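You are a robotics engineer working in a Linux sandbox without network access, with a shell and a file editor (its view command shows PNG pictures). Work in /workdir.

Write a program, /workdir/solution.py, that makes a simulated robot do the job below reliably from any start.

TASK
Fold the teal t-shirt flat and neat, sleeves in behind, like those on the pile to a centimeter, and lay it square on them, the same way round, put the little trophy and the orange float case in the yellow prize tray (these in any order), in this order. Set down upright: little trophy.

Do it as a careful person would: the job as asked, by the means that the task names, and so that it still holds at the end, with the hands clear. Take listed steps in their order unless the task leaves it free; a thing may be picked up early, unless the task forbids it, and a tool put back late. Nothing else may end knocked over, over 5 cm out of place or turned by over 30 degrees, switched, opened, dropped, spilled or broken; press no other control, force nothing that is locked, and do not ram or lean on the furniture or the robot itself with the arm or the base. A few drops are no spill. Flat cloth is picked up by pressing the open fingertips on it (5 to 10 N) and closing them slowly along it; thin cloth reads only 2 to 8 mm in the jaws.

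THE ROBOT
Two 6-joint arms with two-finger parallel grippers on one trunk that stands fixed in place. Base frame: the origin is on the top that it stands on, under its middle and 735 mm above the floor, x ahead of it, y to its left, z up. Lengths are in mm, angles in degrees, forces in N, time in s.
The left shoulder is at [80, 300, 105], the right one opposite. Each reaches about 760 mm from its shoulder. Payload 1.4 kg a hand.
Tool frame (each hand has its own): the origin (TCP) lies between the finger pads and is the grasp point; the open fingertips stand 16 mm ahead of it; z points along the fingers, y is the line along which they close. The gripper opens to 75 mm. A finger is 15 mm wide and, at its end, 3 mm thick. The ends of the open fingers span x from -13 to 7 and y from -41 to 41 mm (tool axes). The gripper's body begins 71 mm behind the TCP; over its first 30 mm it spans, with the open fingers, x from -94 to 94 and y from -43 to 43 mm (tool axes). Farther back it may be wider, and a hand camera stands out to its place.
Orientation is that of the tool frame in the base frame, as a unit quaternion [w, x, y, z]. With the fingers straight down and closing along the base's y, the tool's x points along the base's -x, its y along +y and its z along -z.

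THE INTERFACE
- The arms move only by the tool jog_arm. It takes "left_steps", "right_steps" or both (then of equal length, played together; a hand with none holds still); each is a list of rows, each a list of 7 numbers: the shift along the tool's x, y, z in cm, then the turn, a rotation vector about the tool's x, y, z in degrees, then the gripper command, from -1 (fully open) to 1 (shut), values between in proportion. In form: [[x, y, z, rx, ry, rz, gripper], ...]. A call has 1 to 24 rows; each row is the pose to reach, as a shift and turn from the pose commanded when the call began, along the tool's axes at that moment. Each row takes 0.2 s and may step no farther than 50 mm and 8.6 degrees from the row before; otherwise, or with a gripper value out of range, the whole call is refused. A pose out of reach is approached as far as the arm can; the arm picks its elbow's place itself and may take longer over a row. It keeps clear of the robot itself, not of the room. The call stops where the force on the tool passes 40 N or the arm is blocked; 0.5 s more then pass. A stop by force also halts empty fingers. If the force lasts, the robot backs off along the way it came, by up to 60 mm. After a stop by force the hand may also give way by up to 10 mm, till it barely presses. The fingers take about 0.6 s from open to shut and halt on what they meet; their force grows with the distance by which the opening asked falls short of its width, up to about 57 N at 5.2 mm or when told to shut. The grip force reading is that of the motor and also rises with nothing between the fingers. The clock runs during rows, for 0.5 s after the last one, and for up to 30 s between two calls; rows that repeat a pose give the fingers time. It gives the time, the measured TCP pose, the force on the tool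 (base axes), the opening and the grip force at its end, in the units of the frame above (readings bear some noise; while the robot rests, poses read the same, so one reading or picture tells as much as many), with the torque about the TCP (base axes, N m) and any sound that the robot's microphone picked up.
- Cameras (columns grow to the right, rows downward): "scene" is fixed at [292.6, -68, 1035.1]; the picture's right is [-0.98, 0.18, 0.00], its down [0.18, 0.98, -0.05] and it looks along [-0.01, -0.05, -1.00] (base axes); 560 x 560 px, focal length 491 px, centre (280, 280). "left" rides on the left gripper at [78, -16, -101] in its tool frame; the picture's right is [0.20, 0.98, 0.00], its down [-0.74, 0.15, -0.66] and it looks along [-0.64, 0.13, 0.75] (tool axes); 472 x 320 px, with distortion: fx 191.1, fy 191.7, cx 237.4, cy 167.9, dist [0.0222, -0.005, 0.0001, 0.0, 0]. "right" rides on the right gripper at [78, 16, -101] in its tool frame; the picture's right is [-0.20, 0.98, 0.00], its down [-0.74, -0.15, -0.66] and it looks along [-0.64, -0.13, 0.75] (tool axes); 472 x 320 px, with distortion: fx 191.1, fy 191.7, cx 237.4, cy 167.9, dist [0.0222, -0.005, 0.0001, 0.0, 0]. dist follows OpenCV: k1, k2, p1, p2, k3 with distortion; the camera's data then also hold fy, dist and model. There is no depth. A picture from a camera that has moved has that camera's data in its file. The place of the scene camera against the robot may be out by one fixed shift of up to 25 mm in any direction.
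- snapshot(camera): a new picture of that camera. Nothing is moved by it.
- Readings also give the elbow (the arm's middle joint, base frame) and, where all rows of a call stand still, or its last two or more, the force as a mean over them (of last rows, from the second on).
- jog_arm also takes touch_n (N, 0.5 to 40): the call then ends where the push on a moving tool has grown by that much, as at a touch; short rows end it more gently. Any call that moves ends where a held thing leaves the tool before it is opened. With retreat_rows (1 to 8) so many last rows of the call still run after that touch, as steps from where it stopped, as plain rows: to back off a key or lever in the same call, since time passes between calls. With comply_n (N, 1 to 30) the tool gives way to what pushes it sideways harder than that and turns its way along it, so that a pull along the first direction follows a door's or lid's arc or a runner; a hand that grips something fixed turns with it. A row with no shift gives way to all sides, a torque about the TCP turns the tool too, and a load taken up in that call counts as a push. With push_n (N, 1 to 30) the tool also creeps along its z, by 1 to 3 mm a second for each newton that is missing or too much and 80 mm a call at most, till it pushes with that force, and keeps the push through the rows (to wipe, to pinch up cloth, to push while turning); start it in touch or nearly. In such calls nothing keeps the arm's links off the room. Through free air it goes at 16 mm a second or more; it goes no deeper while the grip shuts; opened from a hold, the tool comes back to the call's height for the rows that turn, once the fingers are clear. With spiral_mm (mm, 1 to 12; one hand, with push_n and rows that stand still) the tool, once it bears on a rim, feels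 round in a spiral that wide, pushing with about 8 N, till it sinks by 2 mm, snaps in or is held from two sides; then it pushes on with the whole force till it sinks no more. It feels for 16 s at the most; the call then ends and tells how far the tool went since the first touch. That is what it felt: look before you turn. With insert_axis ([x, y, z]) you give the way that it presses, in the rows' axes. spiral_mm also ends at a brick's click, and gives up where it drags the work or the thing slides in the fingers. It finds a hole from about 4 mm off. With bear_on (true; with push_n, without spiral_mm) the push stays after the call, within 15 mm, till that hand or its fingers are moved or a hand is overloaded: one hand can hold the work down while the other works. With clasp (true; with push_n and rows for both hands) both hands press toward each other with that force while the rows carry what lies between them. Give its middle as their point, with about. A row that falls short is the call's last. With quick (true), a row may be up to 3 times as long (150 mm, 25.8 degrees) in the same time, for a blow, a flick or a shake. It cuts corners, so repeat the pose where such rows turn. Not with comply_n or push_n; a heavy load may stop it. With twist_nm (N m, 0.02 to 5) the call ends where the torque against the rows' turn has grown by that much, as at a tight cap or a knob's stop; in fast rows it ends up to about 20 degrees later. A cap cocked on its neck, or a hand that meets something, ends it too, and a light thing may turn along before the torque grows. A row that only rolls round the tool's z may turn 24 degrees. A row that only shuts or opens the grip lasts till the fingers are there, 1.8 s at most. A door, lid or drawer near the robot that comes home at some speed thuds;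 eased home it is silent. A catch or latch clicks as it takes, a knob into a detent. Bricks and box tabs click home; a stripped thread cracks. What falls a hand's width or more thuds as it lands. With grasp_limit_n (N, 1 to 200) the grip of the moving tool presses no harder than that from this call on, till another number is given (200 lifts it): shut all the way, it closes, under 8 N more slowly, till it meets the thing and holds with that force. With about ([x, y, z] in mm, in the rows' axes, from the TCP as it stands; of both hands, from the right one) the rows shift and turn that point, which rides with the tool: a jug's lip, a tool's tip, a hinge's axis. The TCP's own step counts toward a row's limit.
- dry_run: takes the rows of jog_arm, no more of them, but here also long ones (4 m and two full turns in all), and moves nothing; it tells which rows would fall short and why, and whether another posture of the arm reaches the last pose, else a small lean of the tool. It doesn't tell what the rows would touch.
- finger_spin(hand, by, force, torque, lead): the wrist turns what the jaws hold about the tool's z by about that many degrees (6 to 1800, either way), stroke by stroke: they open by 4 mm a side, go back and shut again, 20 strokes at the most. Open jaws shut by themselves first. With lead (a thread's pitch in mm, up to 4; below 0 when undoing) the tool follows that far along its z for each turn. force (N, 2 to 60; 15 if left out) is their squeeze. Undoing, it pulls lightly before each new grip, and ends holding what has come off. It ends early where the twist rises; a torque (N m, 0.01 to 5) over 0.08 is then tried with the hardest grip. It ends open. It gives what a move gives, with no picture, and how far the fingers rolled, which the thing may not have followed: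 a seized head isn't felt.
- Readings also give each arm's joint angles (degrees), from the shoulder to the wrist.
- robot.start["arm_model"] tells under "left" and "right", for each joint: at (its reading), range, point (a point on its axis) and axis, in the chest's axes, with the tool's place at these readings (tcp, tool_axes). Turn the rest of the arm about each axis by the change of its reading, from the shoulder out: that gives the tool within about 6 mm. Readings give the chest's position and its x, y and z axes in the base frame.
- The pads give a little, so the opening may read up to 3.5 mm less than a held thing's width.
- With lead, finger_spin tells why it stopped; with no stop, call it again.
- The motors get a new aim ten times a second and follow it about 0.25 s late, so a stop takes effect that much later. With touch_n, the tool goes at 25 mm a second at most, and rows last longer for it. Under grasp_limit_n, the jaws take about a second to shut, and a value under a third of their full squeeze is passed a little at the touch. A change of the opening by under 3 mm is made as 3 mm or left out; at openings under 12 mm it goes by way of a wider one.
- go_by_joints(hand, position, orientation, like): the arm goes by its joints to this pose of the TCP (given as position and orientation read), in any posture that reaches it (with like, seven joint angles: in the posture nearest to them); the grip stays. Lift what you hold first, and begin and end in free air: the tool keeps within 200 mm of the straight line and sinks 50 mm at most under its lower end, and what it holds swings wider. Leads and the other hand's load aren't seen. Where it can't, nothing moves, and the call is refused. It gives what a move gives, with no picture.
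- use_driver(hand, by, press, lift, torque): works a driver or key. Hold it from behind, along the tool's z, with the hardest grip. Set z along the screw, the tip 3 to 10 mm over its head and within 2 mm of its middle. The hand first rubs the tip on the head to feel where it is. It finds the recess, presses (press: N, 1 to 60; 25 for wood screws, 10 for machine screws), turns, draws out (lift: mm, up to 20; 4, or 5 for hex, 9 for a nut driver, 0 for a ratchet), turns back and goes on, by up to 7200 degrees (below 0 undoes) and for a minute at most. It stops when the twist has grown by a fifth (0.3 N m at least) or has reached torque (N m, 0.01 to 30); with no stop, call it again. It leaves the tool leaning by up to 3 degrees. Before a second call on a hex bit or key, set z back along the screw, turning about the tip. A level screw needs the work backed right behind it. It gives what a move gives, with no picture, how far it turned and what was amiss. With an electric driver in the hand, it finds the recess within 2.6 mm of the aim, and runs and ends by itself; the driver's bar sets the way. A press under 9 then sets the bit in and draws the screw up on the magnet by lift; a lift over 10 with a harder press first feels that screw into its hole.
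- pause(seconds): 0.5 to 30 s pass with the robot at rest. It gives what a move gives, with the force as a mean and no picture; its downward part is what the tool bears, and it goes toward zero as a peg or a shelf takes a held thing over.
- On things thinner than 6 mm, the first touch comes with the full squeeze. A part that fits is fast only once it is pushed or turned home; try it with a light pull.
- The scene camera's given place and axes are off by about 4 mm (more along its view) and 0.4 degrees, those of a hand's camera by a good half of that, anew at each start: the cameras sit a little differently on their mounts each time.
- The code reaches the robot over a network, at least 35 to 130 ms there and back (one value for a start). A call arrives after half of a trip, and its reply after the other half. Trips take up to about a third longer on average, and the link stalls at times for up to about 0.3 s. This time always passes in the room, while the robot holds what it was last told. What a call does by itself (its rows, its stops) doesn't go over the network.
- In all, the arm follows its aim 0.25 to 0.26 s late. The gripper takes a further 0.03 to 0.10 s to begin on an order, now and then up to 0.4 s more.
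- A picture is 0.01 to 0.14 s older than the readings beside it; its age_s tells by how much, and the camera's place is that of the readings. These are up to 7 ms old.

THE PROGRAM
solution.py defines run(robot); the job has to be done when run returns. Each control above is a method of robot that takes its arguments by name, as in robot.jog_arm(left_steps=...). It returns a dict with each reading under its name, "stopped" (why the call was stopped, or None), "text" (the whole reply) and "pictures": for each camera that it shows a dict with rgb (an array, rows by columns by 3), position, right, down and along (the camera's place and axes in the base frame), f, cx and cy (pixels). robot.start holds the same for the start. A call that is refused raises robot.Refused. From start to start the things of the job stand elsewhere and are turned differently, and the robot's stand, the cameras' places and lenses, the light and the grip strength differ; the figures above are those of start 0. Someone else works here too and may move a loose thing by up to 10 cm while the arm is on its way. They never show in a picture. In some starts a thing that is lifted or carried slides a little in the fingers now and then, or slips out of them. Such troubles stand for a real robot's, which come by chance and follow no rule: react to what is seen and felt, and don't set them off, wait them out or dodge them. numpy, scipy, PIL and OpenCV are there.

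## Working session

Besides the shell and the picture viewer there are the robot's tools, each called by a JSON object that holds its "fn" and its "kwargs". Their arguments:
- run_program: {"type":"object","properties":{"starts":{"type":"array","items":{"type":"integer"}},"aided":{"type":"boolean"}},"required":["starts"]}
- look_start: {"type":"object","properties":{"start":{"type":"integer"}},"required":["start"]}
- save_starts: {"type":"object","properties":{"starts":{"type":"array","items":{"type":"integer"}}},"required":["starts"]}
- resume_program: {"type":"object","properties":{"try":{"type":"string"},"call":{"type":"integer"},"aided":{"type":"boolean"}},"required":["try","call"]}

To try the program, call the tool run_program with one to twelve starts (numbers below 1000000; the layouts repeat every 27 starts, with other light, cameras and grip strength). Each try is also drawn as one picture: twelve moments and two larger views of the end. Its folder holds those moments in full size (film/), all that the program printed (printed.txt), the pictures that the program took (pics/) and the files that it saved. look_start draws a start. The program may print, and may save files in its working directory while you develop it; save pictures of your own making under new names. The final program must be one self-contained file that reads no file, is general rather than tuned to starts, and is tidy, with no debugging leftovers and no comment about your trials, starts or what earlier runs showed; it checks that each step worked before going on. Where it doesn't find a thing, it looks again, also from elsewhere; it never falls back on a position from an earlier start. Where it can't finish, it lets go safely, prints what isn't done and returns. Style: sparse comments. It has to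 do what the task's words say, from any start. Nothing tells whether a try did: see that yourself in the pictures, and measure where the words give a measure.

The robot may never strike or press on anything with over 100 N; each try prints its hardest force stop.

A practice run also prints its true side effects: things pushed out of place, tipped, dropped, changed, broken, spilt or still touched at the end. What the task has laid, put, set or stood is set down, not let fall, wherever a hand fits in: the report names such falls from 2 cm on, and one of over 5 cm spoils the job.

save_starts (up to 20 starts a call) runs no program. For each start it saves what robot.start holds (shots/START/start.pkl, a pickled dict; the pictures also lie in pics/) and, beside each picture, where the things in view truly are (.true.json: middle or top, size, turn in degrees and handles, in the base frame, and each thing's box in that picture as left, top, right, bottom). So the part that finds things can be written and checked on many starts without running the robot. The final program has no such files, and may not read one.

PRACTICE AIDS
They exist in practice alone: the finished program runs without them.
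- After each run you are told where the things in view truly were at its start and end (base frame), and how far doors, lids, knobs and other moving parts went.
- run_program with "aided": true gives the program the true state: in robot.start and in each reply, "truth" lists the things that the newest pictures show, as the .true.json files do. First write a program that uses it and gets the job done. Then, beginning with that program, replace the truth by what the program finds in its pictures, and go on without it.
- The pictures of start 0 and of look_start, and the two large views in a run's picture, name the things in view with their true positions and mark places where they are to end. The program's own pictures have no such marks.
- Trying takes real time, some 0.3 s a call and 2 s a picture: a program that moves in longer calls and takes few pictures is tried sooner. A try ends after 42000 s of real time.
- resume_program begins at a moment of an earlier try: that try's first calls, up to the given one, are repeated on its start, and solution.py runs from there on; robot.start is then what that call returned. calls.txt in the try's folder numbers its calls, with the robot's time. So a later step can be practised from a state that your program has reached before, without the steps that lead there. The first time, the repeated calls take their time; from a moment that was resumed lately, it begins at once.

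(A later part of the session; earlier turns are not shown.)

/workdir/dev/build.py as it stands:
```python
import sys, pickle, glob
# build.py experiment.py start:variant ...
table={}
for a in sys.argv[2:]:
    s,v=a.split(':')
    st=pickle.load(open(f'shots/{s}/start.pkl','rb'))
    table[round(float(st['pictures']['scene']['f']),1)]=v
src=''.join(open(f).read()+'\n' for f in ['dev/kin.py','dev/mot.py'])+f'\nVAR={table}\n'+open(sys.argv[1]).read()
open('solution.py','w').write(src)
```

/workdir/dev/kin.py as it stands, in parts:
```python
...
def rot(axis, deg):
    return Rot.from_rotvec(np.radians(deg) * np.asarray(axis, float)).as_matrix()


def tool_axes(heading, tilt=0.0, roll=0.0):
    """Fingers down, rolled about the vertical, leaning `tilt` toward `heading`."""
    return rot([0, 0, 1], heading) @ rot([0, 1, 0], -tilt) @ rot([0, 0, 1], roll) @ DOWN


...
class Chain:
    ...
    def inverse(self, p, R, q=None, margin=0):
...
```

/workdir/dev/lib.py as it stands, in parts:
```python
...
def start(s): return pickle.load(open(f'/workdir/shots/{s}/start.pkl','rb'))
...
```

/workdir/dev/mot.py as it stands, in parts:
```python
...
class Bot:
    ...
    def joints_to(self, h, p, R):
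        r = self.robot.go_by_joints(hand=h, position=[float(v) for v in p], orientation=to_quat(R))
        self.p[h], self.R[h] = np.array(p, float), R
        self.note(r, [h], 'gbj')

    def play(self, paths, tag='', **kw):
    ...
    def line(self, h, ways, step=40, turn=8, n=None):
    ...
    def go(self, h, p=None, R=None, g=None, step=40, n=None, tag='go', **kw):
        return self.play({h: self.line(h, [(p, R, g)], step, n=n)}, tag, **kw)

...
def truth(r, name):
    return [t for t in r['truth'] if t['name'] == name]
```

View /workdir/dev/o.png

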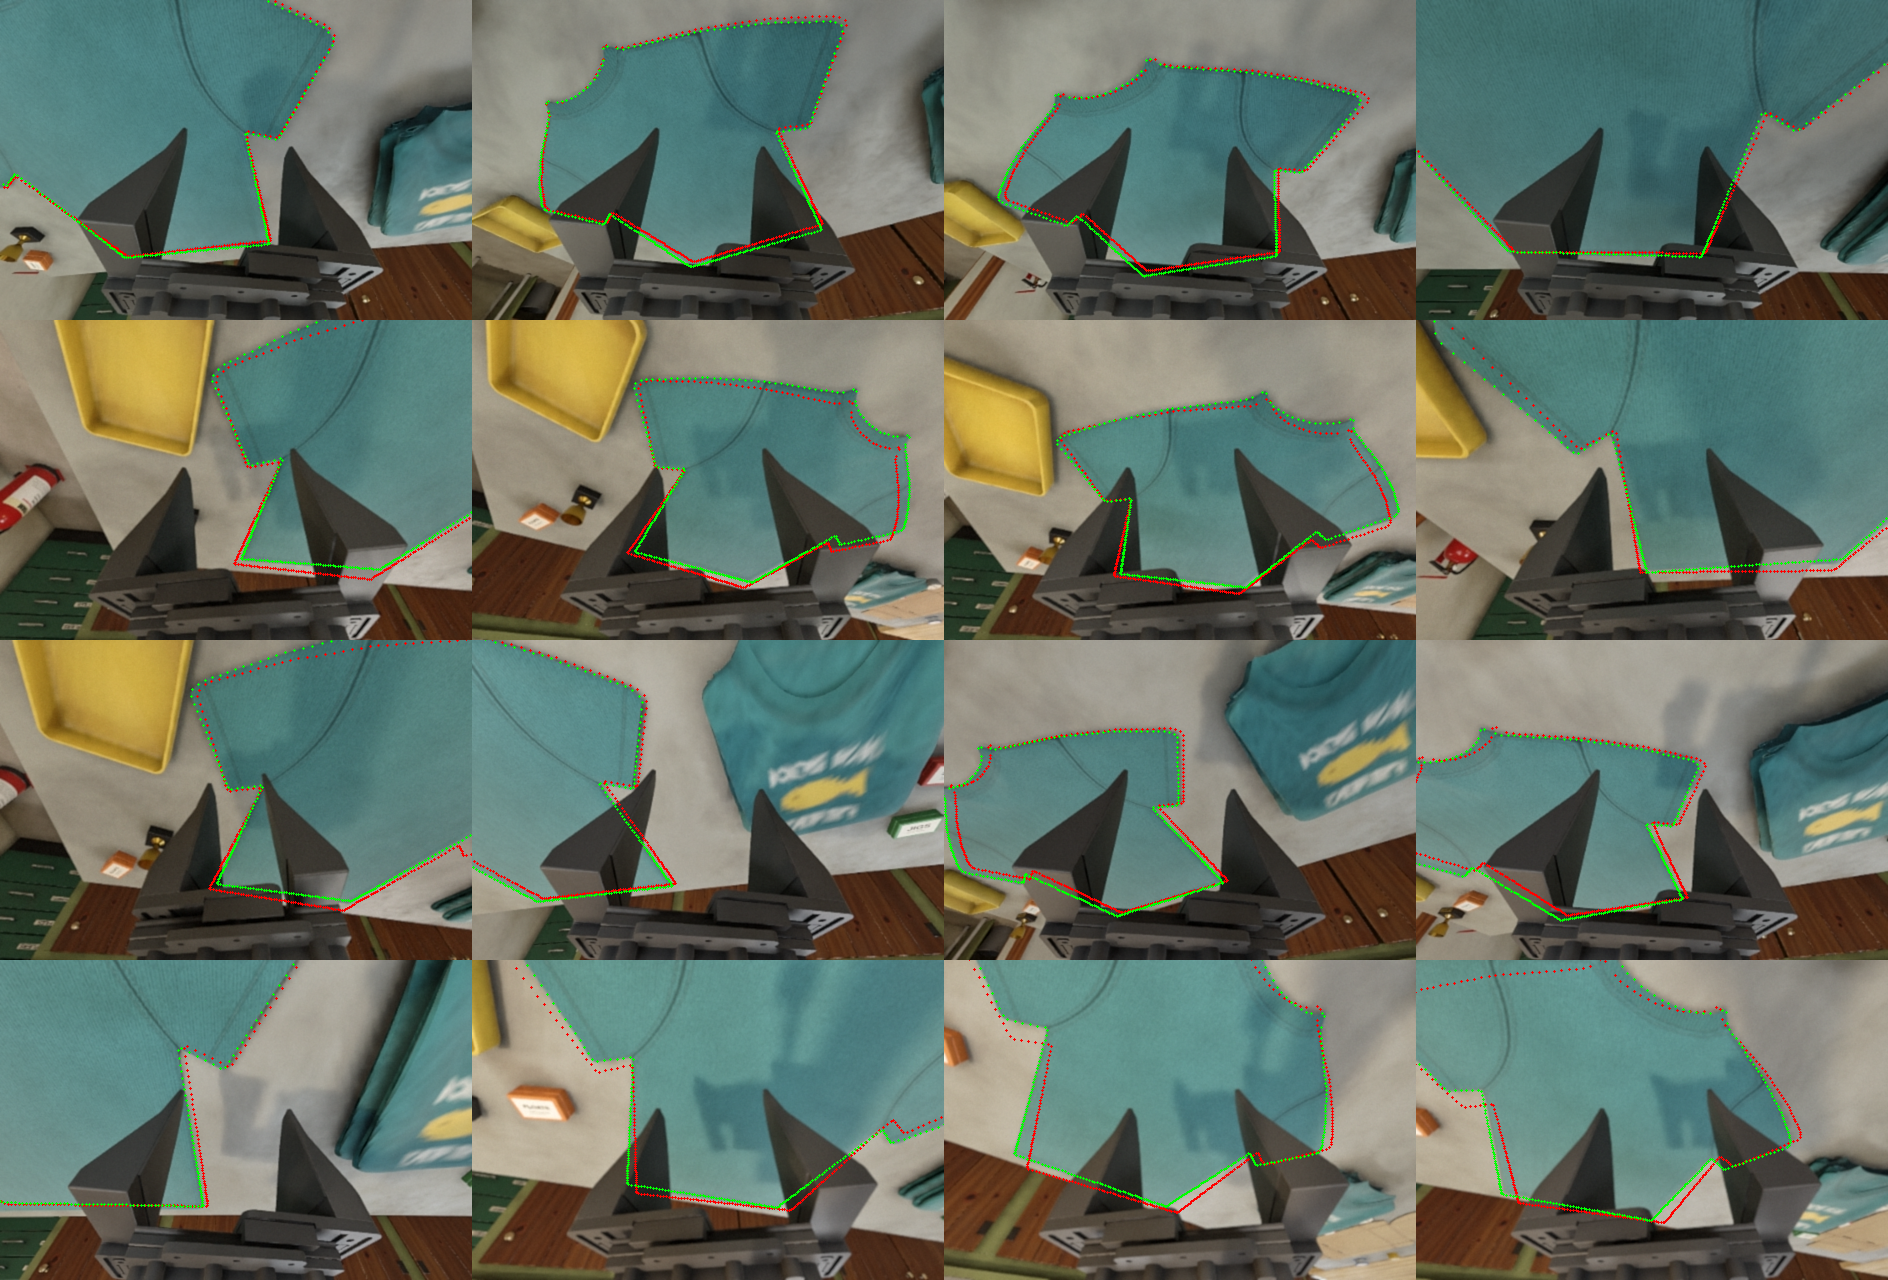

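```bash
cd /workdir; cat > dev/e3.py <<'E'

PARK = {'left': ([180, 480, 220], tool_axes(55, 30)), 'right': ([180, -480, 220], tool_axes(-55, 30))}


def run(robot):
    b = Bot(robot)
    rng = np.random.default_rng(1)
    data = []
    t = truth(robot.start, 'teal t-shirt')[0]
    c = np.array(t['centre'])
    for h in PARK:
        b.joints_to(h, *PARK[h])
    for h, s in (('left', 1), ('right', -1)):
        ch = Chain(robot.start['arm_model'][h], np.array(robot.start['chest position']))
        n = 0
        while n < 26:
            p = np.array([rng.uniform(170, 560), c[1] + rng.uniform(-230, 230), rng.uniform(85, 200)])
            head = np.degrees(np.arctan2(p[1] - 300 * s, p[0] - 60))
            R = rot([np.cos(np.radians(head)), np.sin(np.radians(head)), 0], rng.uniform(-30, 30)) @ tool_axes(head, rng.uniform(-5, 35), rng.uniform(-100, 100))
            q, e = ch.inverse(p, R, margin=4)
            cam = p + R @ [78, -16 * s, -101]
            d = R @ [-0.45, 0.09 * s, 0.88]
            look = cam - d * cam[2] / d[2]
            if e > 0.5 or d[2] > -0.55 or cam[2] < 130 or np.abs(look[:2] - c[:2] + [60, 0]).max() > 190 or np.hypot(*cam[:2]) < 150 or s * p[1] < -200:
                continue
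            try:
                b.joints_to(h, p, R)
            except robot.Refused as e:
                print(e); continue
            n += 1
            r = b.last
            data.append((h, {k: v for k, v in r.items() if k != 'truth'}, robot.snapshot(camera=h)['pictures'][h]))
            if n % 4 == 0:
                b.go(h, p + rng.normal(0, 8, 3), R @ Rot.from_rotvec(rng.normal(0, 0.05, 3)).as_matrix())
                data.append((h, {k: v for k, v in b.last.items() if k != 'truth'}, robot.snapshot(camera=h)['pictures'][h]))
        b.joints_to(h, *PARK[h])
    pickle.dump(data, open('cal.pkl', 'wb'))
    h = 'right'
    b.joints_to(h, [300, -180, 80], tool_axes(31))
    b.go(h, g=1)
    p0, p1 = np.array([300., -180, 80]), np.array([300., 60, 80])
    r = b.play({h: b.line(h, [(p1, rot([1, 0, 0], -30) @ tool_axes(-20), None)], n=14)})
    print(r['text'])
E
python3 dev/build.py dev/e3.py
```

```text
(no output)
```

{"fn": "run_program", "kwargs": {"starts": [9,21,3,22,24,7,14,16], "aided": true}}

```text
start 9: the program ran to its end; ended at 94 s after 135 calls; force stops 0; side effects: none; picture: runs/006_start9/film.png
truly, at the start (base frame, mm): teal t-shirt middle [373.0, 33.0, 2.0], its own corners (two of the hem, then the upper outer ends) [[604.0, 200.0, 2.0], [605.0, -133.0, 2.0], [259.0, -220.0, 3.0], [257.0, 285.0, 3.0]], the middle of its top edge [170.0, 32.0, 2.0], 100% lying open; little trophy middle [473.0, -248.0, 26.0], turned 82.0 degrees; derby tray top [273.0, -283.0, 4.0], turned 84.0 degrees; orange float case middle [562.0, -311.0, 11.0], turned 149.0 degrees; folded teal t-shirt middle [442.0, 454.0, 31.0], turned 97.0 degrees; folded teal t-shirt middle [442.0, 446.0, 10.0], turned 95.0 degrees; yellow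 prize tray middle [273.0, -283.0, 14.0], turned 84.0 degrees; spoon case middle [442.0, 607.0, 8.0], turned 82.0 degrees; jig case middle [532.0, 610.0, 8.0], turned 96.0 degrees; flat box left side middle [449.0, 691.0, 2.0], turned to 0.0 degrees (shut 90.0, open 0.0); flat box left front ear middle [545.0, 691.0, 2.0], turned to -0.0 degrees (shut 90.0, open 0.0)
truly, at the end (base frame, mm): teal t-shirt middle [373.0, 33.0, 2.0], its own corners (two of the hem, then the upper outer ends) [[604.0, 200.0, 2.0], [605.0, -133.0, 2.0], [259.0, -220.0, 3.0], [257.0, 285.0, 3.0]], the middle of its top edge [170.0, 32.0, 2.0], 100% lying open; little trophy middle [473.0, -248.0, 26.0], turned 82.0 degrees; derby tray top [273.0, -283.0, 4.0], turned 84.0 degrees; orange float case middle [562.0, -311.0, 11.0], turned 149.0 degrees; yellow prize tray middle [273.0, -283.0, 14.0], turned 84.0 degrees; folded teal t-shirt middle [442.0, 454.0, 31.0], turned 97.0 degrees; folded teal t-shirt middle [442.0, 446.0, 10.0], turned 95.0 degrees
truly, parts that move: flat box left side turns from 90 (shut) to 0 (open) degrees: 0 at the start, 0 to 0 on the way, 0 at the end; flat box left front ear turns from 90 (shut) to 0 (open) degrees: -0 at the start, -0 to -0 on the way, -0 at the end; flat box left back ear turns from 90 (shut) to 0 (open) degrees: 0 at the start, 0 to 0 on the way, 0 at the end; flat box left lid wing turns from 90 (shut) to 0 (open) degrees: 0 at the start, 0 to 0 on the way, 0 at the end; flat box lid turns from 90 (shut) to 0 (open) degrees: -0 at the start, -0 to -0 on the way, -0 at the end; flat box back wall turns from 90 (shut) to 0 (open) degrees: -0 at the start, -0 to -0 on the way, -0 at the end; flat box lid flap turns from 90 (shut)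 to 0 (open) degrees: 0 at the start, 0 to 0 on the way, 0 at the end
  8.2  1.3] gap=74.9 gf=0.0 stop=None
go t=77.3 w=153 right cmd=[189.  162.8 112.3] d=[ 0.1 -0.1  2.4] dr=[0.4 0.1 0.3] F=[-0.1 -6.3 -2. ] gap=74.9 gf=0.1 stop=None
gbj t=78.4 w=156 right cmd=[382.2 105.9  98.2] d=[ 4.9 -3.1  0.7] dr=[-0.3  0.  -0.3] F=[2.7 4.3 0.4] gap=74.9 gf=0.1 stop=None
gbj t=79.8 w=158 right cmd=[ 314.1 -137.1  137.5] d=[ 1.8  0.5 -1.4] dr=[-0.1 -0.3 -0. ] F=[-0.8  0.7 -2.1] gap=74.9 gf=0.2 stop=None
gbj t=81.2 w=161 right cmd=[415.  -36.8 178.2] d=[-0.2 -0.5  1. ] dr=[ 0.4 -0.3 -0.1] F=[ -9.5 -12.3  -7.7] gap=74.9 gf=0.1 stop=None
gbj t=82.6 w=163 right cmd=[312.3  40.8 174.1] d=[-0.4  1.  -1.9] dr=[-0.2  0.   0.2] F=[9.3 7.5 5.4] gap=74.9 gf=0.0 stop=None
go t=83.5 w=165 right cmd=[300.3  41.5 177.1] d=[ 0.7  0.  -0.9] dr=[0.  0.2 0.3] F=[7.5 4.7 3.7] gap=74.9 gf=0.2 stop=None
gbj t=85.0 w=167 right cmd=[ 377.6 -168.9  154.5] d=[-0.1  1.1  1. ] dr=[ 0.4 -0.1  0.1] F=[-1.5  0.7 -0.8] gap=74.9 gf=0.1 stop=None
gbj t=86.5 w=169 right cmd=[411.6   7.3  92.2] d=[ 0.4 -1.8  3.1] dr=[-0.2 -0.3 -0.2] F=[2.  0.8 1.6] gap=74.9 gf=0.1 stop=None
gbj t=88.5 w=172 right cmd=[ 180. -480.  220.] d=[ 0.8 -2.6  1.2] dr=[-0.4 -0.  -0.3] F=[ 3.1 -0.7  1.4] gap=74.9 gf=0.1 stop=None
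gbj t=90.3 w=174 right cmd=[ 300. -180.   80.] d=[0.6 0.6 1.8] dr=[ 0.4 -0.6 -0.1] F=[1.5 0.2 3.5] gap=74.9 gf=0.0 stop=None
go t=91.5 w=175 right cmd=[ 300. -180.   80.] d=[0.3 0.3 0.6] dr=[ 0.3 -0.3  0.1] F=[1.  0.8 0.4] gap=0.0 gf=38.8 stop=None
 t=93.8 w=177 right cmd=[300.  60.  80.] d=[  2.  -96.6  -0.1] dr=[11.3  5.  19.4] F=[ -9.7 -10.5  -3.8] gap=0.0 gf=38.2 stop=None
t: 93.8
left_position: [181.1, 480.8, 220.2]
left_orientation: [0.231, -0.448, 0.855, 0.119]
left_ft_force: [1.1, -0.6, 1.6]
left_moment: [-0.02, 0.0, 0.02]
left_finger_gap: 74.9
left_gripper_force: 0.2
left_joint angles: [-56.6, -25.4, 0.0, 104.1, 71.2, 89.2, -1.1]
left_elbow: [8.9, 222.1, 342.8]
right_position: [302.0, -36.6, 79.9]
right_orientation: [0.029, -0.002, 0.987, -0.156]
right_ft_force: [-9.7, -10.5, -3.8]
right_moment: [0.02, -0.09, -0.04]
right_finger_gap: 0.0
right_gripper_force: 38.2
right_joint angles: [48.7, 37.8, 0.0, 66.1, 87.7, 104.3, 50.0]
right_elbow: [180.0, -163.1, 314.0]
right hand out of reach, approached as far as the arm can: row 9 (row 9: joint 4 at its end (1 is at the shoulder); short by 9.0 mm and 2.0 degrees)
right joints allow a turn about the tool's z of: [60.0, -10.0]
chest position: [0.0, 0.0, 104.9]
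chest axes: [[1.0, 0.0, 0.0], [0.0, 1.0, 0.0], [0.0, 0.0, 1.0]]

start 21: the program ran to its end; ended at 93 s after 135 calls; force stops 0; side effects: none; picture: runs/006_start21/film.png
truly, at the start (base frame, mm): teal t-shirt middle [356.0, 40.0, 2.0], its own corners (two of the hem, then the upper outer ends) [[587.0, 207.0, 2.0], [587.0, -126.0, 2.0], [241.0, -212.0, 3.0], [241.0, 292.0, 3.0]], the middle of its top edge [153.0, 40.0, 2.0], 100% lying open; little trophy middle [449.0, -319.0, 26.0], turned 80.0 degrees; derby tray top [274.0, -295.0, 4.0], turned 70.0 degrees; orange float case middle [452.0, -225.0, 11.0], turned 92.0 degrees; folded teal t-shirt middle [431.0, 411.0, 31.0], turned 106.0 degrees; folded teal t-shirt middle [433.0, 402.0, 10.0], turned 103.0 degrees; yellow prize tray middle [274.0, -295.0, 14.0], turned 70.0 degrees; spoon case middle [392.0, 607.0, 8.0], turned 82.0 degrees; jig case middle [482.0, 610.0, 8.0], turned 96.0 degrees; flat box left side middle [399.0, 691.0, 2.0], turned to 0.0 degrees (shut 90.0, open 0.0); flat box left front ear middle [495.0, 691.0, 2.0], turned to -0.0 degrees (shut 90.0, open 0.0)
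truly, at the end (base frame, mm): teal t-shirt middle [356.0, 40.0, 2.0], its own corners (two of the hem, then the upper outer ends) [[587.0, 207.0, 2.0], [587.0, -126.0, 2.0], [241.0, -212.0, 3.0], [241.0, 292.0, 3.0]], the middle of its top edge [153.0, 40.0, 2.0], 100% lying open; little trophy middle [449.0, -319.0, 26.0], turned 80.0 degrees; derby tray top [274.0, -295.0, 4.0], turned 70.0 degrees; orange float case middle [452.0, -225.0, 11.0], turned 92.0 degrees; yellow prize tray middle [274.0, -295.0, 14.0], turned 70.0 degrees; folded teal t-shirt middle [431.0, 411.0, 31.0], turned 106.0 degrees; folded teal t-shirt middle [433.0, 402.0, 10.0], turned 103.0 degrees
truly, parts that move: flat box left side turns from 90 (shut) to 0 (open) degrees: 0 at the start, 0 to 0 on the way, 0 at the end; flat box left front ear turns from 90 (shut) to 0 (open) degrees: -0 at the start, -0 to -0 on the way, -0 at the end; flat box left lid wing turns from 90 (shut) to 0 (open) degrees: 0 at the start, 0 to 0 on the way, 0 at the end; flat box left back ear turns from 90 (shut) to 0 (open) degrees: 0 at the start, 0 to 0 on the way, 0 at the end; flat box lid turns from 90 (shut) to 0 (open) degrees: -0 at the start, -0 to -0 on the way, -0 at the end; flat box back wall turns from 90 (shut) to 0 (open) degrees: -0 at the start, -0 to -0 on the way, -0 at the end; flat box lid flap turns from 90 (shut) to 0 (open) degrees: 0 at the start, 0 to 0 on the way, 0 at the end
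9 gf=0.2 stop=None
go t=76.0 w=157 right cmd=[ 402.3 -144.3  114.3] d=[ 0.  -0.1 -2.5] dr=[-0.2  0.9 -0.1] F=[5.  0.1 1.2] gap=74.9 gf=0.1 stop=None
gbj t=77.0 w=159 right cmd=[ 343.2 -161.2  127.7] d=[ 0.1 -0.3  0.9] dr=[ 0.1 -0.3 -0. ] F=[ 4.5 -0.4  1.4] gap=74.9 gf=0.0 stop=None
gbj t=78.5 w=161 right cmd=[394.7 -22.9 110.7] d=[-1.2 -0.2  1.5] dr=[ 0.2  0.  -0.2] F=[-3.8 -6.2 -2.7] gap=74.9 gf=0.0 stop=None
gbj t=79.9 w=164 right cmd=[190.5  96.2 157.3] d=[ 0.8  0.2 -0.7] dr=[-0.1 -0.2 -0.2] F=[-1.6 -3.3 -1. ] gap=74.9 gf=0.1 stop=None
gbj t=81.2 w=167 right cmd=[241.6 -80.6 165.9] d=[-0.2 -0.2 -0.5] dr=[-0.3  0.3 -0.2] F=[ 1.3 -1.9 -0.9] gap=74.9 gf=0.1 stop=None
go t=82.2 w=169 right cmd=[ 239.1 -100.   165.1] d=[ 0.2  0.2 -0.3] dr=[ 0.1 -0.4  0. ] F=[-2.1 -2.7 -2.6] gap=74.9 gf=0.1 stop=None
gbj t=83.9 w=171 right cmd=[315.7 155.1 100.2] d=[ 1.3 -0.4  1.9] dr=[ 0.4 -0.1 -0.5] F=[ -3.5 -11.   -5.2] gap=74.9 gf=0.1 stop=None
gbj t=85.7 w=174 right cmd=[359.2 -97.9 115.3] d=[ 1.1  0.  -1.6] dr=[-0.2  0.   0.1] F=[8.7 1.2 2.3] gap=74.9 gf=0.1 stop=None
gbj t=87.3 w=176 right cmd=[ 180. -480.  220.] d=[ 0.6 -1.6 -1.5] dr=[-0.  -0.2 -0. ] F=[ 0.8 -3.   3.6] gap=74.9 gf=0.1 stop=None
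gbj t=89.1 w=178 right cmd=[ 300. -180.   80.] d=[0.6 1.6 1.6] dr=[ 0.6 -0.4 -0.1] F=[0.4 0.1 0.9] gap=74.9 gf=0.1 stop=None
go t=90.4 w=179 right cmd=[ 300. -180.   80.] d=[0.1 0.7 0.5] dr=[ 0.4 -0.2 -0. ] F=[ 0.3  0.2 -0.4] gap=0.0 gf=34.0 stop=None
 t=92.8 w=181 right cmd=[300.  60.  80.] d=[ -0.1 -95.2   0. ] dr=[11.6  5.2 19.7] F=[ -7.5 -10.3  -3. ] gap=0.0 gf=33.9 stop=None
t: 92.8
left_position: [180.0, 481.8, 220.5]
left_orientation: [0.231, -0.446, 0.856, 0.122]
left_ft_force: [0.7, -0.4, 0.6]
left_moment: [0.06, -0.02, 0.08]
left_finger_gap: 74.9
left_gripper_force: 0.1
left_joint angles: [-56.8, -25.5, 0.0, 104.2, 71.1, 89.3, -1.5]
left_elbow: [9.1, 222.0, 343.0]
right_position: [299.9, -35.2, 80.0]
right_orientation: [0.028, -0.005, 0.988, -0.154]
right_ft_force: [-7.5, -10.3, -3.0]
right_moment: [0.07, -0.07, 0.0]
right_finger_gap: 0.0
right_gripper_force: 33.9
right_joint angles: [49.1, 37.6, 0.0, 66.4, 87.4, 104.1, 49.8]
right_elbow: [179.3, -162.9, 314.0]
right hand out of reach, approached as far as the arm can: row 9 (row 9: joint 4 at its end (1 is at the shoulder); short by 9.0 mm and 2.0 degrees)
right joints allow a turn about the tool's z of: [60.0, -10.0]
chest position: [-0.1, -0.2, 104.9]
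chest axes: [[1.0, 0.0, 0.0], [0.0, 1.0, 0.0], [0.0, 0.0, 1.0]]

start 3: the program ran to its end; ended at 100 s after 136 calls; force stops 0; side effects: none; picture: runs/006_start3/film.png
truly, at the start (base frame, mm): teal t-shirt middle [356.0, -110.0, 2.0], its own corners (two of the hem, then the upper outer ends) [[587.0, 57.0, 2.0], [587.0, -276.0, 2.0], [241.0, -362.0, 3.0], [241.0, 142.0, 3.0]], the middle of its top edge [153.0, -110.0, 2.0], 100% lying open; little trophy middle [447.0, -472.0, 26.0], turned -104.0 degrees; derby tray top [283.0, -436.0, 4.0], turned 79.0 degrees; orange float case middle [411.0, -371.0, 11.0], turned 102.0 degrees; folded teal t-shirt middle [328.0, 306.0, 31.0], turned 96.0 degrees; folded teal t-shirt middle [328.0, 299.0, 10.0], turned 94.0 degrees; spoon case middle [392.0, 457.0, 8.0], turned 82.0 degrees; jig case middle [482.0, 460.0, 8.0], turned 96.0 degrees; sinker tin middle [302.0, 455.0, 8.0], turned 90.0 degrees; yellow prize tray middle [283.0, -436.0, 14.0], turned 79.0 degrees; flat box left side middle [399.0, 541.0, 2.0], turned to 0.0 degrees (shut 90.0, open 0.0); flat box left back ear middle [305.0, 541.0, 2.0], turned to 0.0 degrees (shut 90.0, open 0.0); flat box left front ear middle [495.0, 541.0, 2.0], turned to -0.0 degrees (shut 90.0, open 0.0); flat box middle [399.0, 655.0, 2.0], turned 90.0 degrees; flat box front wall middle [493.0, 655.0, 2.0], turned to -0.0 degrees (shut 90.0, open 0.0); flat box wall top middle [519.0, 655.0, 2.0], turned to -0.0 degrees (shut 90.0, open 0.0)
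truly, at the end (base frame, mm): teal t-shirt middle [356.0, -110.0, 2.0], its own corners (two of the hem, then the upper outer ends) [[587.0, 57.0, 2.0], [587.0, -276.0, 2.0], [241.0, -362.0, 3.0], [241.0, 142.0, 3.0]], the middle of its top edge [153.0, -110.0, 2.0], 100% lying open; little trophy middle [447.0, -472.0, 26.0], turned -104.0 degrees; derby tray top [283.0, -436.0, 4.0], turned 79.0 degrees; orange float case middle [411.0, -371.0, 11.0], turned 102.0 degrees; sinker tin middle [302.0, 455.0, 8.0], turned 90.0 degrees; folded teal t-shirt middle [328.0, 306.0, 31.0], turned 96.0 degrees; spoon case middle [392.0, 457.0, 8.0], turned 82.0 degrees; folded teal t-shirt middle [328.0, 299.0, 10.0], turned 94.0 degrees; flat box left side middle [399.0, 541.0, 2.0], turned to 0.0 degrees (shut 90.0, open 0.0); jig case middle [482.0, 460.0, 8.0], turned 96.0 degrees; flat box left front ear middle [495.0, 541.0, 2.0], turned to -0.0 degrees (shut 90.0, open 0.0); yellow prize tray middle [283.0, -436.0, 14.0], turned 79.0 degrees
truly, parts that move: flat box left side turns from 90 (shut) to 0 (open) degrees: 0 at the start, 0 to 0 on the way, 0 at the end; flat box left back ear turns from 90 (shut) to 0 (open) degrees: 0 at the start, 0 to 0 on the way, 0 at the end; flat box left front ear turns from 90 (shut) to 0 (open) degrees: -0 at the start, -0 to -0 on the way, -0 at the end; flat box front wall turns from 90 (shut) to 0 (open) degrees: -0 at the start, -0 to -0 on the way, -0 at the end; flat box wall top turns from 90 (shut) to 0 (open) degrees: -0 at the start, -0 to -0 on the way, -0 at the end; flat box left lid wing turns from 90 (shut) to 0 (open) degrees: 0 at the start, 0 to 0 on the way, 0 at the end; flat box lid turns from 90 (shut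) to 0 (open) degrees: -0 at the start, -0 to -0 on the way, -0 at the end; flat box back wall turns from 90 (shut) to 0 (open) degrees: -0 at the start, -0 to -0 on the way, -0 at the end
-2. ] gap=75.0 gf=0.0 stop=None
go t=82.7 w=162 right cmd=[379.8 -81.9 112.6] d=[-0.9 -0.7  1.8] dr=[-0.2 -0.3  0.1] F=[-6.6 -6.3 -3.3] gap=75.0 gf=0.1 stop=None
gbj t=84.2 w=165 right cmd=[220.5  59.4 131.6] d=[ 0.8 -0.8  1.1] dr=[ 0.1 -0.3  0.3] F=[-5.5 -6.5 -3.7] gap=75.0 gf=0.0 stop=None
gbj t=85.9 w=168 right cmd=[ 340.  -240.8  140. ] d=[ 1.6 -0.6  0. ] dr=[ 0.1  0.3 -0.1] F=[1.  1.6 2.3] gap=75.0 gf=0.0 stop=None
gbj t=87.1 w=170 right cmd=[ 270.3 -199.8  105.1] d=[-0.8  0.2  0.1] dr=[ 0.  -0.1 -0.2] F=[-6.8 -2.8 -4. ] gap=75.0 gf=0.0 stop=None
gbj t=88.6 w=172 right cmd=[323.8 -24.7 155. ] d=[-0.6  1.9  0.5] dr=[ 0.7 -0.1 -0.1] F=[3.9 6.5 2.9] gap=75.0 gf=0.0 stop=None
go t=89.5 w=174 right cmd=[341.  -29.3 149.5] d=[-0.8  0.3 -0.4] dr=[ 0.4 -0.1 -0.1] F=[-7.  -9.3 -6.5] gap=75.0 gf=0.0 stop=None
gbj t=90.7 w=176 right cmd=[252.6  32.5 135.8] d=[-0.3  0.6 -1. ] dr=[-0.3 -0.1  0.4] F=[5.4 7.4 4.3] gap=75.0 gf=0.1 stop=None
gbj t=92.5 w=178 right cmd=[315.9 -23.6 154. ] d=[ 0.  -0.1 -2. ] dr=[-0.2  0.5 -0.4] F=[4.6 4.2 1.1] gap=75.0 gf=0.1 stop=None
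gbj t=94.6 w=181 right cmd=[ 180. -480.  220.] d=[ 1.7 -2.6  1.3] dr=[-0.6 -0.2 -0.2] F=[ 1.1 -2.6  3.8] gap=75.0 gf=0.0 stop=None
gbj t=96.4 w=183 right cmd=[ 300. -180.   80.] d=[-0.2  1.1  0.8] dr=[ 0.5 -0.2  0.1] F=[4.3 0.2 1.3] gap=75.0 gf=0.1 stop=None
go t=97.6 w=184 right cmd=[ 300. -180.   80.] d=[-0.2  0.4  0.6] dr=[ 0.4 -0.1 -0. ] F=[ 0.3 -0.7  0.5] gap=0.0 gf=38.7 stop=None
 t=100.0 w=186 right cmd=[300.  60.  80.] d=[ -0.9 -95.1   0.2] dr=[11.7  4.9 19.6] F=[-3.6 -4.5 -2.3] gap=0.0 gf=39.4 stop=None
t: 100.0
left_position: [179.8, 481.2, 220.0]
left_orientation: [0.23, -0.444, 0.857, 0.122]
left_ft_force: [0.0, 0.2, 0.5]
left_moment: [0.03, -0.01, 0.01]
left_finger_gap: 75.0
left_gripper_force: 0.1
left_joint angles: [-56.7, -25.6, 0.0, 104.3, 71.1, 89.3, -1.7]
left_elbow: [8.1, 220.9, 343.1]
right_position: [299.1, -35.1, 80.2]
right_orientation: [0.03, -0.004, 0.988, -0.153]
right_ft_force: [-3.6, -4.5, -2.3]
right_moment: [0.06, 0.02, 0.04]
right_finger_gap: 0.0
right_gripper_force: 39.4
right_joint angles: [49.2, 37.3, 0.0, 66.9, 87.2, 104.1, 50.1]
right_elbow: [178.2, -164.0, 315.0]
right hand out of reach, approached as far as the arm can: row 9 (row 9: joint 4 at its end (1 is at the shoulder); short by 8.0 mm and 2.0 degrees)
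right joints allow a turn about the tool's z of: [60.0, -10.0]
chest position: [0.2, 0.2, 105.1]
chest axes: [[1.0, 0.0, 0.0], [0.0, 1.0, 0.0], [0.0, 0.0, 1.0]]

start 22: the program ran to its end; ended at 95 s after 136 calls; force stops 0; side effects: none; picture: runs/006_start22/film.png
truly, at the start (base frame, mm): teal t-shirt middle [356.0, -60.0, 2.0], its own corners (two of the hem, then the upper outer ends) [[587.0, 107.0, 2.0], [587.0, -226.0, 2.0], [241.0, -312.0, 3.0], [241.0, 192.0, 3.0]], the middle of its top edge [153.0, -60.0, 2.0], 100% lying open; little trophy middle [410.0, -284.0, 26.0], turned -33.0 degrees; derby tray top [340.0, -401.0, 4.0], turned 94.0 degrees; orange float case middle [563.0, -421.0, 11.0], turned -57.0 degrees; folded teal t-shirt middle [429.0, 322.0, 31.0], turned 96.0 degrees; folded teal t-shirt middle [429.0, 315.0, 10.0], turned 93.0 degrees; spoon case middle [392.0, 507.0, 8.0], turned 82.0 degrees; jig case middle [482.0, 510.0, 8.0], turned 96.0 degrees; sinker tin middle [302.0, 505.0, 8.0], turned 90.0 degrees; yellow prize tray middle [340.0, -401.0, 14.0], turned 94.0 degrees; flat box left side middle [399.0, 591.0, 2.0], turned to 0.0 degrees (shut 90.0, open 0.0); flat box left front ear middle [495.0, 591.0, 2.0], turned to -0.0 degrees (shut 90.0, open 0.0); flat box middle [399.0, 705.0, 2.0], turned 90.0 degrees; flat box front wall middle [493.0, 705.0, 2.0], turned to -0.0 degrees (shut 90.0, open 0.0); flat box wall top middle [519.0, 705.0, 2.0], turned to -0.0 degrees (shut 90.0, open 0.0); flat box inner wall middle [544.0, 705.0, 2.0], turned to 0.0 degrees (shut 90.0, open 0.0)
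truly, at the end (base frame, mm): teal t-shirt middle [356.0, -60.0, 2.0], its own corners (two of the hem, then the upper outer ends) [[587.0, 107.0, 2.0], [587.0, -226.0, 2.0], [241.0, -312.0, 3.0], [241.0, 192.0, 3.0]], the middle of its top edge [153.0, -60.0, 2.0], 100% lying open; little trophy middle [410.0, -284.0, 26.0], turned -33.0 degrees; derby tray top [340.0, -401.0, 4.0], turned 94.0 degrees; orange float case middle [563.0, -421.0, 11.0], turned -57.0 degrees; folded teal t-shirt middle [429.0, 322.0, 31.0], turned 96.0 degrees; folded teal t-shirt middle [429.0, 315.0, 10.0], turned 93.0 degrees; yellow prize tray middle [340.0, -401.0, 14.0], turned 94.0 degrees
truly, parts that move: flat box left side turns from 90 (shut) to 0 (open) degrees: 0 at the start, 0 to 0 on the way, 0 at the end; flat box left front ear turns from 90 (shut) to 0 (open) degrees: -0 at the start, -0 to -0 on the way, -0 at the end; flat box front wall turns from 90 (shut) to 0 (open) degrees: -0 at the start, -0 to -0 on the way, -0 at the end; flat box wall top turns from 90 (shut) to 0 (open) degrees: -0 at the start, -0 to -0 on the way, -0 at the end; flat box inner wall turns from 90 (shut) to 0 (open) degrees: 0 at the start, 0 to 0 on the way, 0 at the end; flat box lid flap turns from 90 (shut) to 0 (open) degrees: 0 at the start, 0 to 0 on the way, 0 at the end; flat box left back ear turns from 90 (shut) to 0 (open) degrees: 0 at the start, 0 to 0 on the way, 0 at the end; flat box left lid wing turns from 90 (shut) to 0 (open) degrees: 0 at the start, 0 to 0 on the way, 0 at the end
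.4] gap=75.0 gf=0.0 stop=None
go t=79.0 w=156 right cmd=[ 283.2 -140.2  154.8] d=[-0.  -0.8 -0.8] dr=[ 0.2 -0.3 -0.1] F=[ 0.  -5.9 -4. ] gap=75.0 gf=0.0 stop=None
gbj t=80.4 w=159 right cmd=[ 321.9 -149.8   89.1] d=[ 0.5 -0.1  1.7] dr=[-0.2 -0.4 -0.1] F=[7.8 1.3 2. ] gap=75.0 gf=0.2 stop=None
gbj t=81.8 w=162 right cmd=[283.  -35.6 129.8] d=[-0.7  0.5  0.1] dr=[ 0.3 -0.1 -0.3] F=[-4.7 -5.  -3.6] gap=75.0 gf=0.0 stop=None
gbj t=83.3 w=165 right cmd=[171.6  13.7 104. ] d=[ 0.3  1.  -0.8] dr=[ 0.   0.3 -0. ] F=[-0.3  4.4  1.7] gap=75.0 gf=0.0 stop=None
gbj t=85.0 w=168 right cmd=[389.4  62.2  86.3] d=[ 0.7 -0.3  2.7] dr=[ 0.  -0.4  0.2] F=[-5.7 -9.9 -3.7] gap=75.0 gf=0.0 stop=None
go t=85.9 w=170 right cmd=[385.7  69.   74. ] d=[ 1.2 -0.8  2.3] dr=[ 0.1 -0.5  0.2] F=[ 6.1 11.1  3.3] gap=75.0 gf=0.0 stop=None
gbj t=87.2 w=172 right cmd=[310.3 -66.5 195.5] d=[0.3 0.  1.9] dr=[ 0.6 -0.3 -0.3] F=[-2.6 -4.9 -2.8] gap=75.0 gf=0.0 stop=None
gbj t=88.5 w=174 right cmd=[ 450.8 -259.1  153.9] d=[ 1.  -2.2  1.4] dr=[-0.6 -0.4 -0.1] F=[-7.9 -1.3 -3.1] gap=75.0 gf=0.0 stop=None
gbj t=90.1 w=176 right cmd=[ 180. -480.  220.] d=[-0.4 -2.6  1.2] dr=[-0.6  0.5 -0.1] F=[ 3.3 -1.4  2.8] gap=75.0 gf=0.0 stop=None
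gbj t=91.9 w=178 right cmd=[ 300. -180.   80.] d=[0.6 0.8 0.8] dr=[ 0.5 -0.3 -0.3] F=[ 0.8 -0.2  0.2] gap=75.0 gf=0.0 stop=None
go t=93.0 w=179 right cmd=[ 300. -180.   80.] d=[-0.1  0.1  0.2] dr=[ 0.2  0.1 -0.1] F=[-0.1 -0.8 -1. ] gap=0.0 gf=36.9 stop=None
 t=95.4 w=181 right cmd=[300.  60.  80.] d=[ -0.2 -94.6   0.8] dr=[11.6  4.9 19.5] F=[0.8 0.2 0.6] gap=0.0 gf=36.5 stop=None
t: 95.4
left_position: [179.9, 481.3, 220.2]
left_orientation: [0.229, -0.447, 0.856, 0.123]
left_ft_force: [0.8, -0.1, 0.0]
left_moment: [0.05, 0.01, 0.03]
left_finger_gap: 75.0
left_gripper_force: 0.1
left_joint angles: [-56.6, -25.6, 0.0, 104.3, 71.1, 89.6, -1.2]
left_elbow: [8.1, 221.0, 343.0]
right_position: [299.8, -34.6, 80.8]
right_orientation: [0.03, -0.003, 0.988, -0.154]
right_ft_force: [0.8, 0.2, 0.6]
right_moment: [0.05, 0.02, 0.05]
right_finger_gap: 0.0
right_gripper_force: 36.5
right_joint angles: [49.2, 37.5, 0.0, 66.4, 87.5, 104.2, 50.2]
right_elbow: [178.1, -162.9, 314.0]
right hand out of reach, approached as far as the arm can: row 9 (row 9: joint 4 at its end (1 is at the shoulder); short by 9.0 mm and 2.0 degrees)
right joints allow a turn about the tool's z of: [60.0, -10.0]
chest position: [0.1, 0.1, 105.0]
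chest axes: [[1.0, 0.0, 0.0], [0.0, 1.0, 0.0], [0.0, 0.0, 1.0]]

start 24: the program ran to its end; ended at 91 s after 135 calls; force stops 0; side effects: none; picture: runs/006_start24/film.png
truly, at the start (base frame, mm): teal t-shirt middle [345.0, -10.0, 2.0], its own corners (two of the hem, then the upper outer ends) [[576.0, 157.0, 2.0], [576.0, -176.0, 2.0], [230.0, -262.0, 3.0], [230.0, 242.0, 3.0]], the middle of its top edge [142.0, -10.0, 2.0], 100% lying open; little trophy middle [467.0, -254.0, 26.0], turned 14.0 degrees; derby tray top [292.0, -375.0, 4.0], turned 90.0 degrees; orange float case middle [482.0, -381.0, 11.0], turned 121.0 degrees; folded teal t-shirt middle [367.0, 381.0, 31.0], turned 89.0 degrees; folded teal t-shirt middle [368.0, 379.0, 10.0], turned 86.0 degrees; yellow prize tray middle [292.0, -375.0, 14.0], turned 90.0 degrees; spoon case middle [392.0, 557.0, 8.0], turned 82.0 degrees; jig case middle [482.0, 560.0, 8.0], turned 96.0 degrees; flat box left side middle [399.0, 641.0, 2.0], turned to 0.0 degrees (shut 90.0, open 0.0); flat box left front ear middle [495.0, 641.0, 2.0], turned to -0.0 degrees (shut 90.0, open 0.0)
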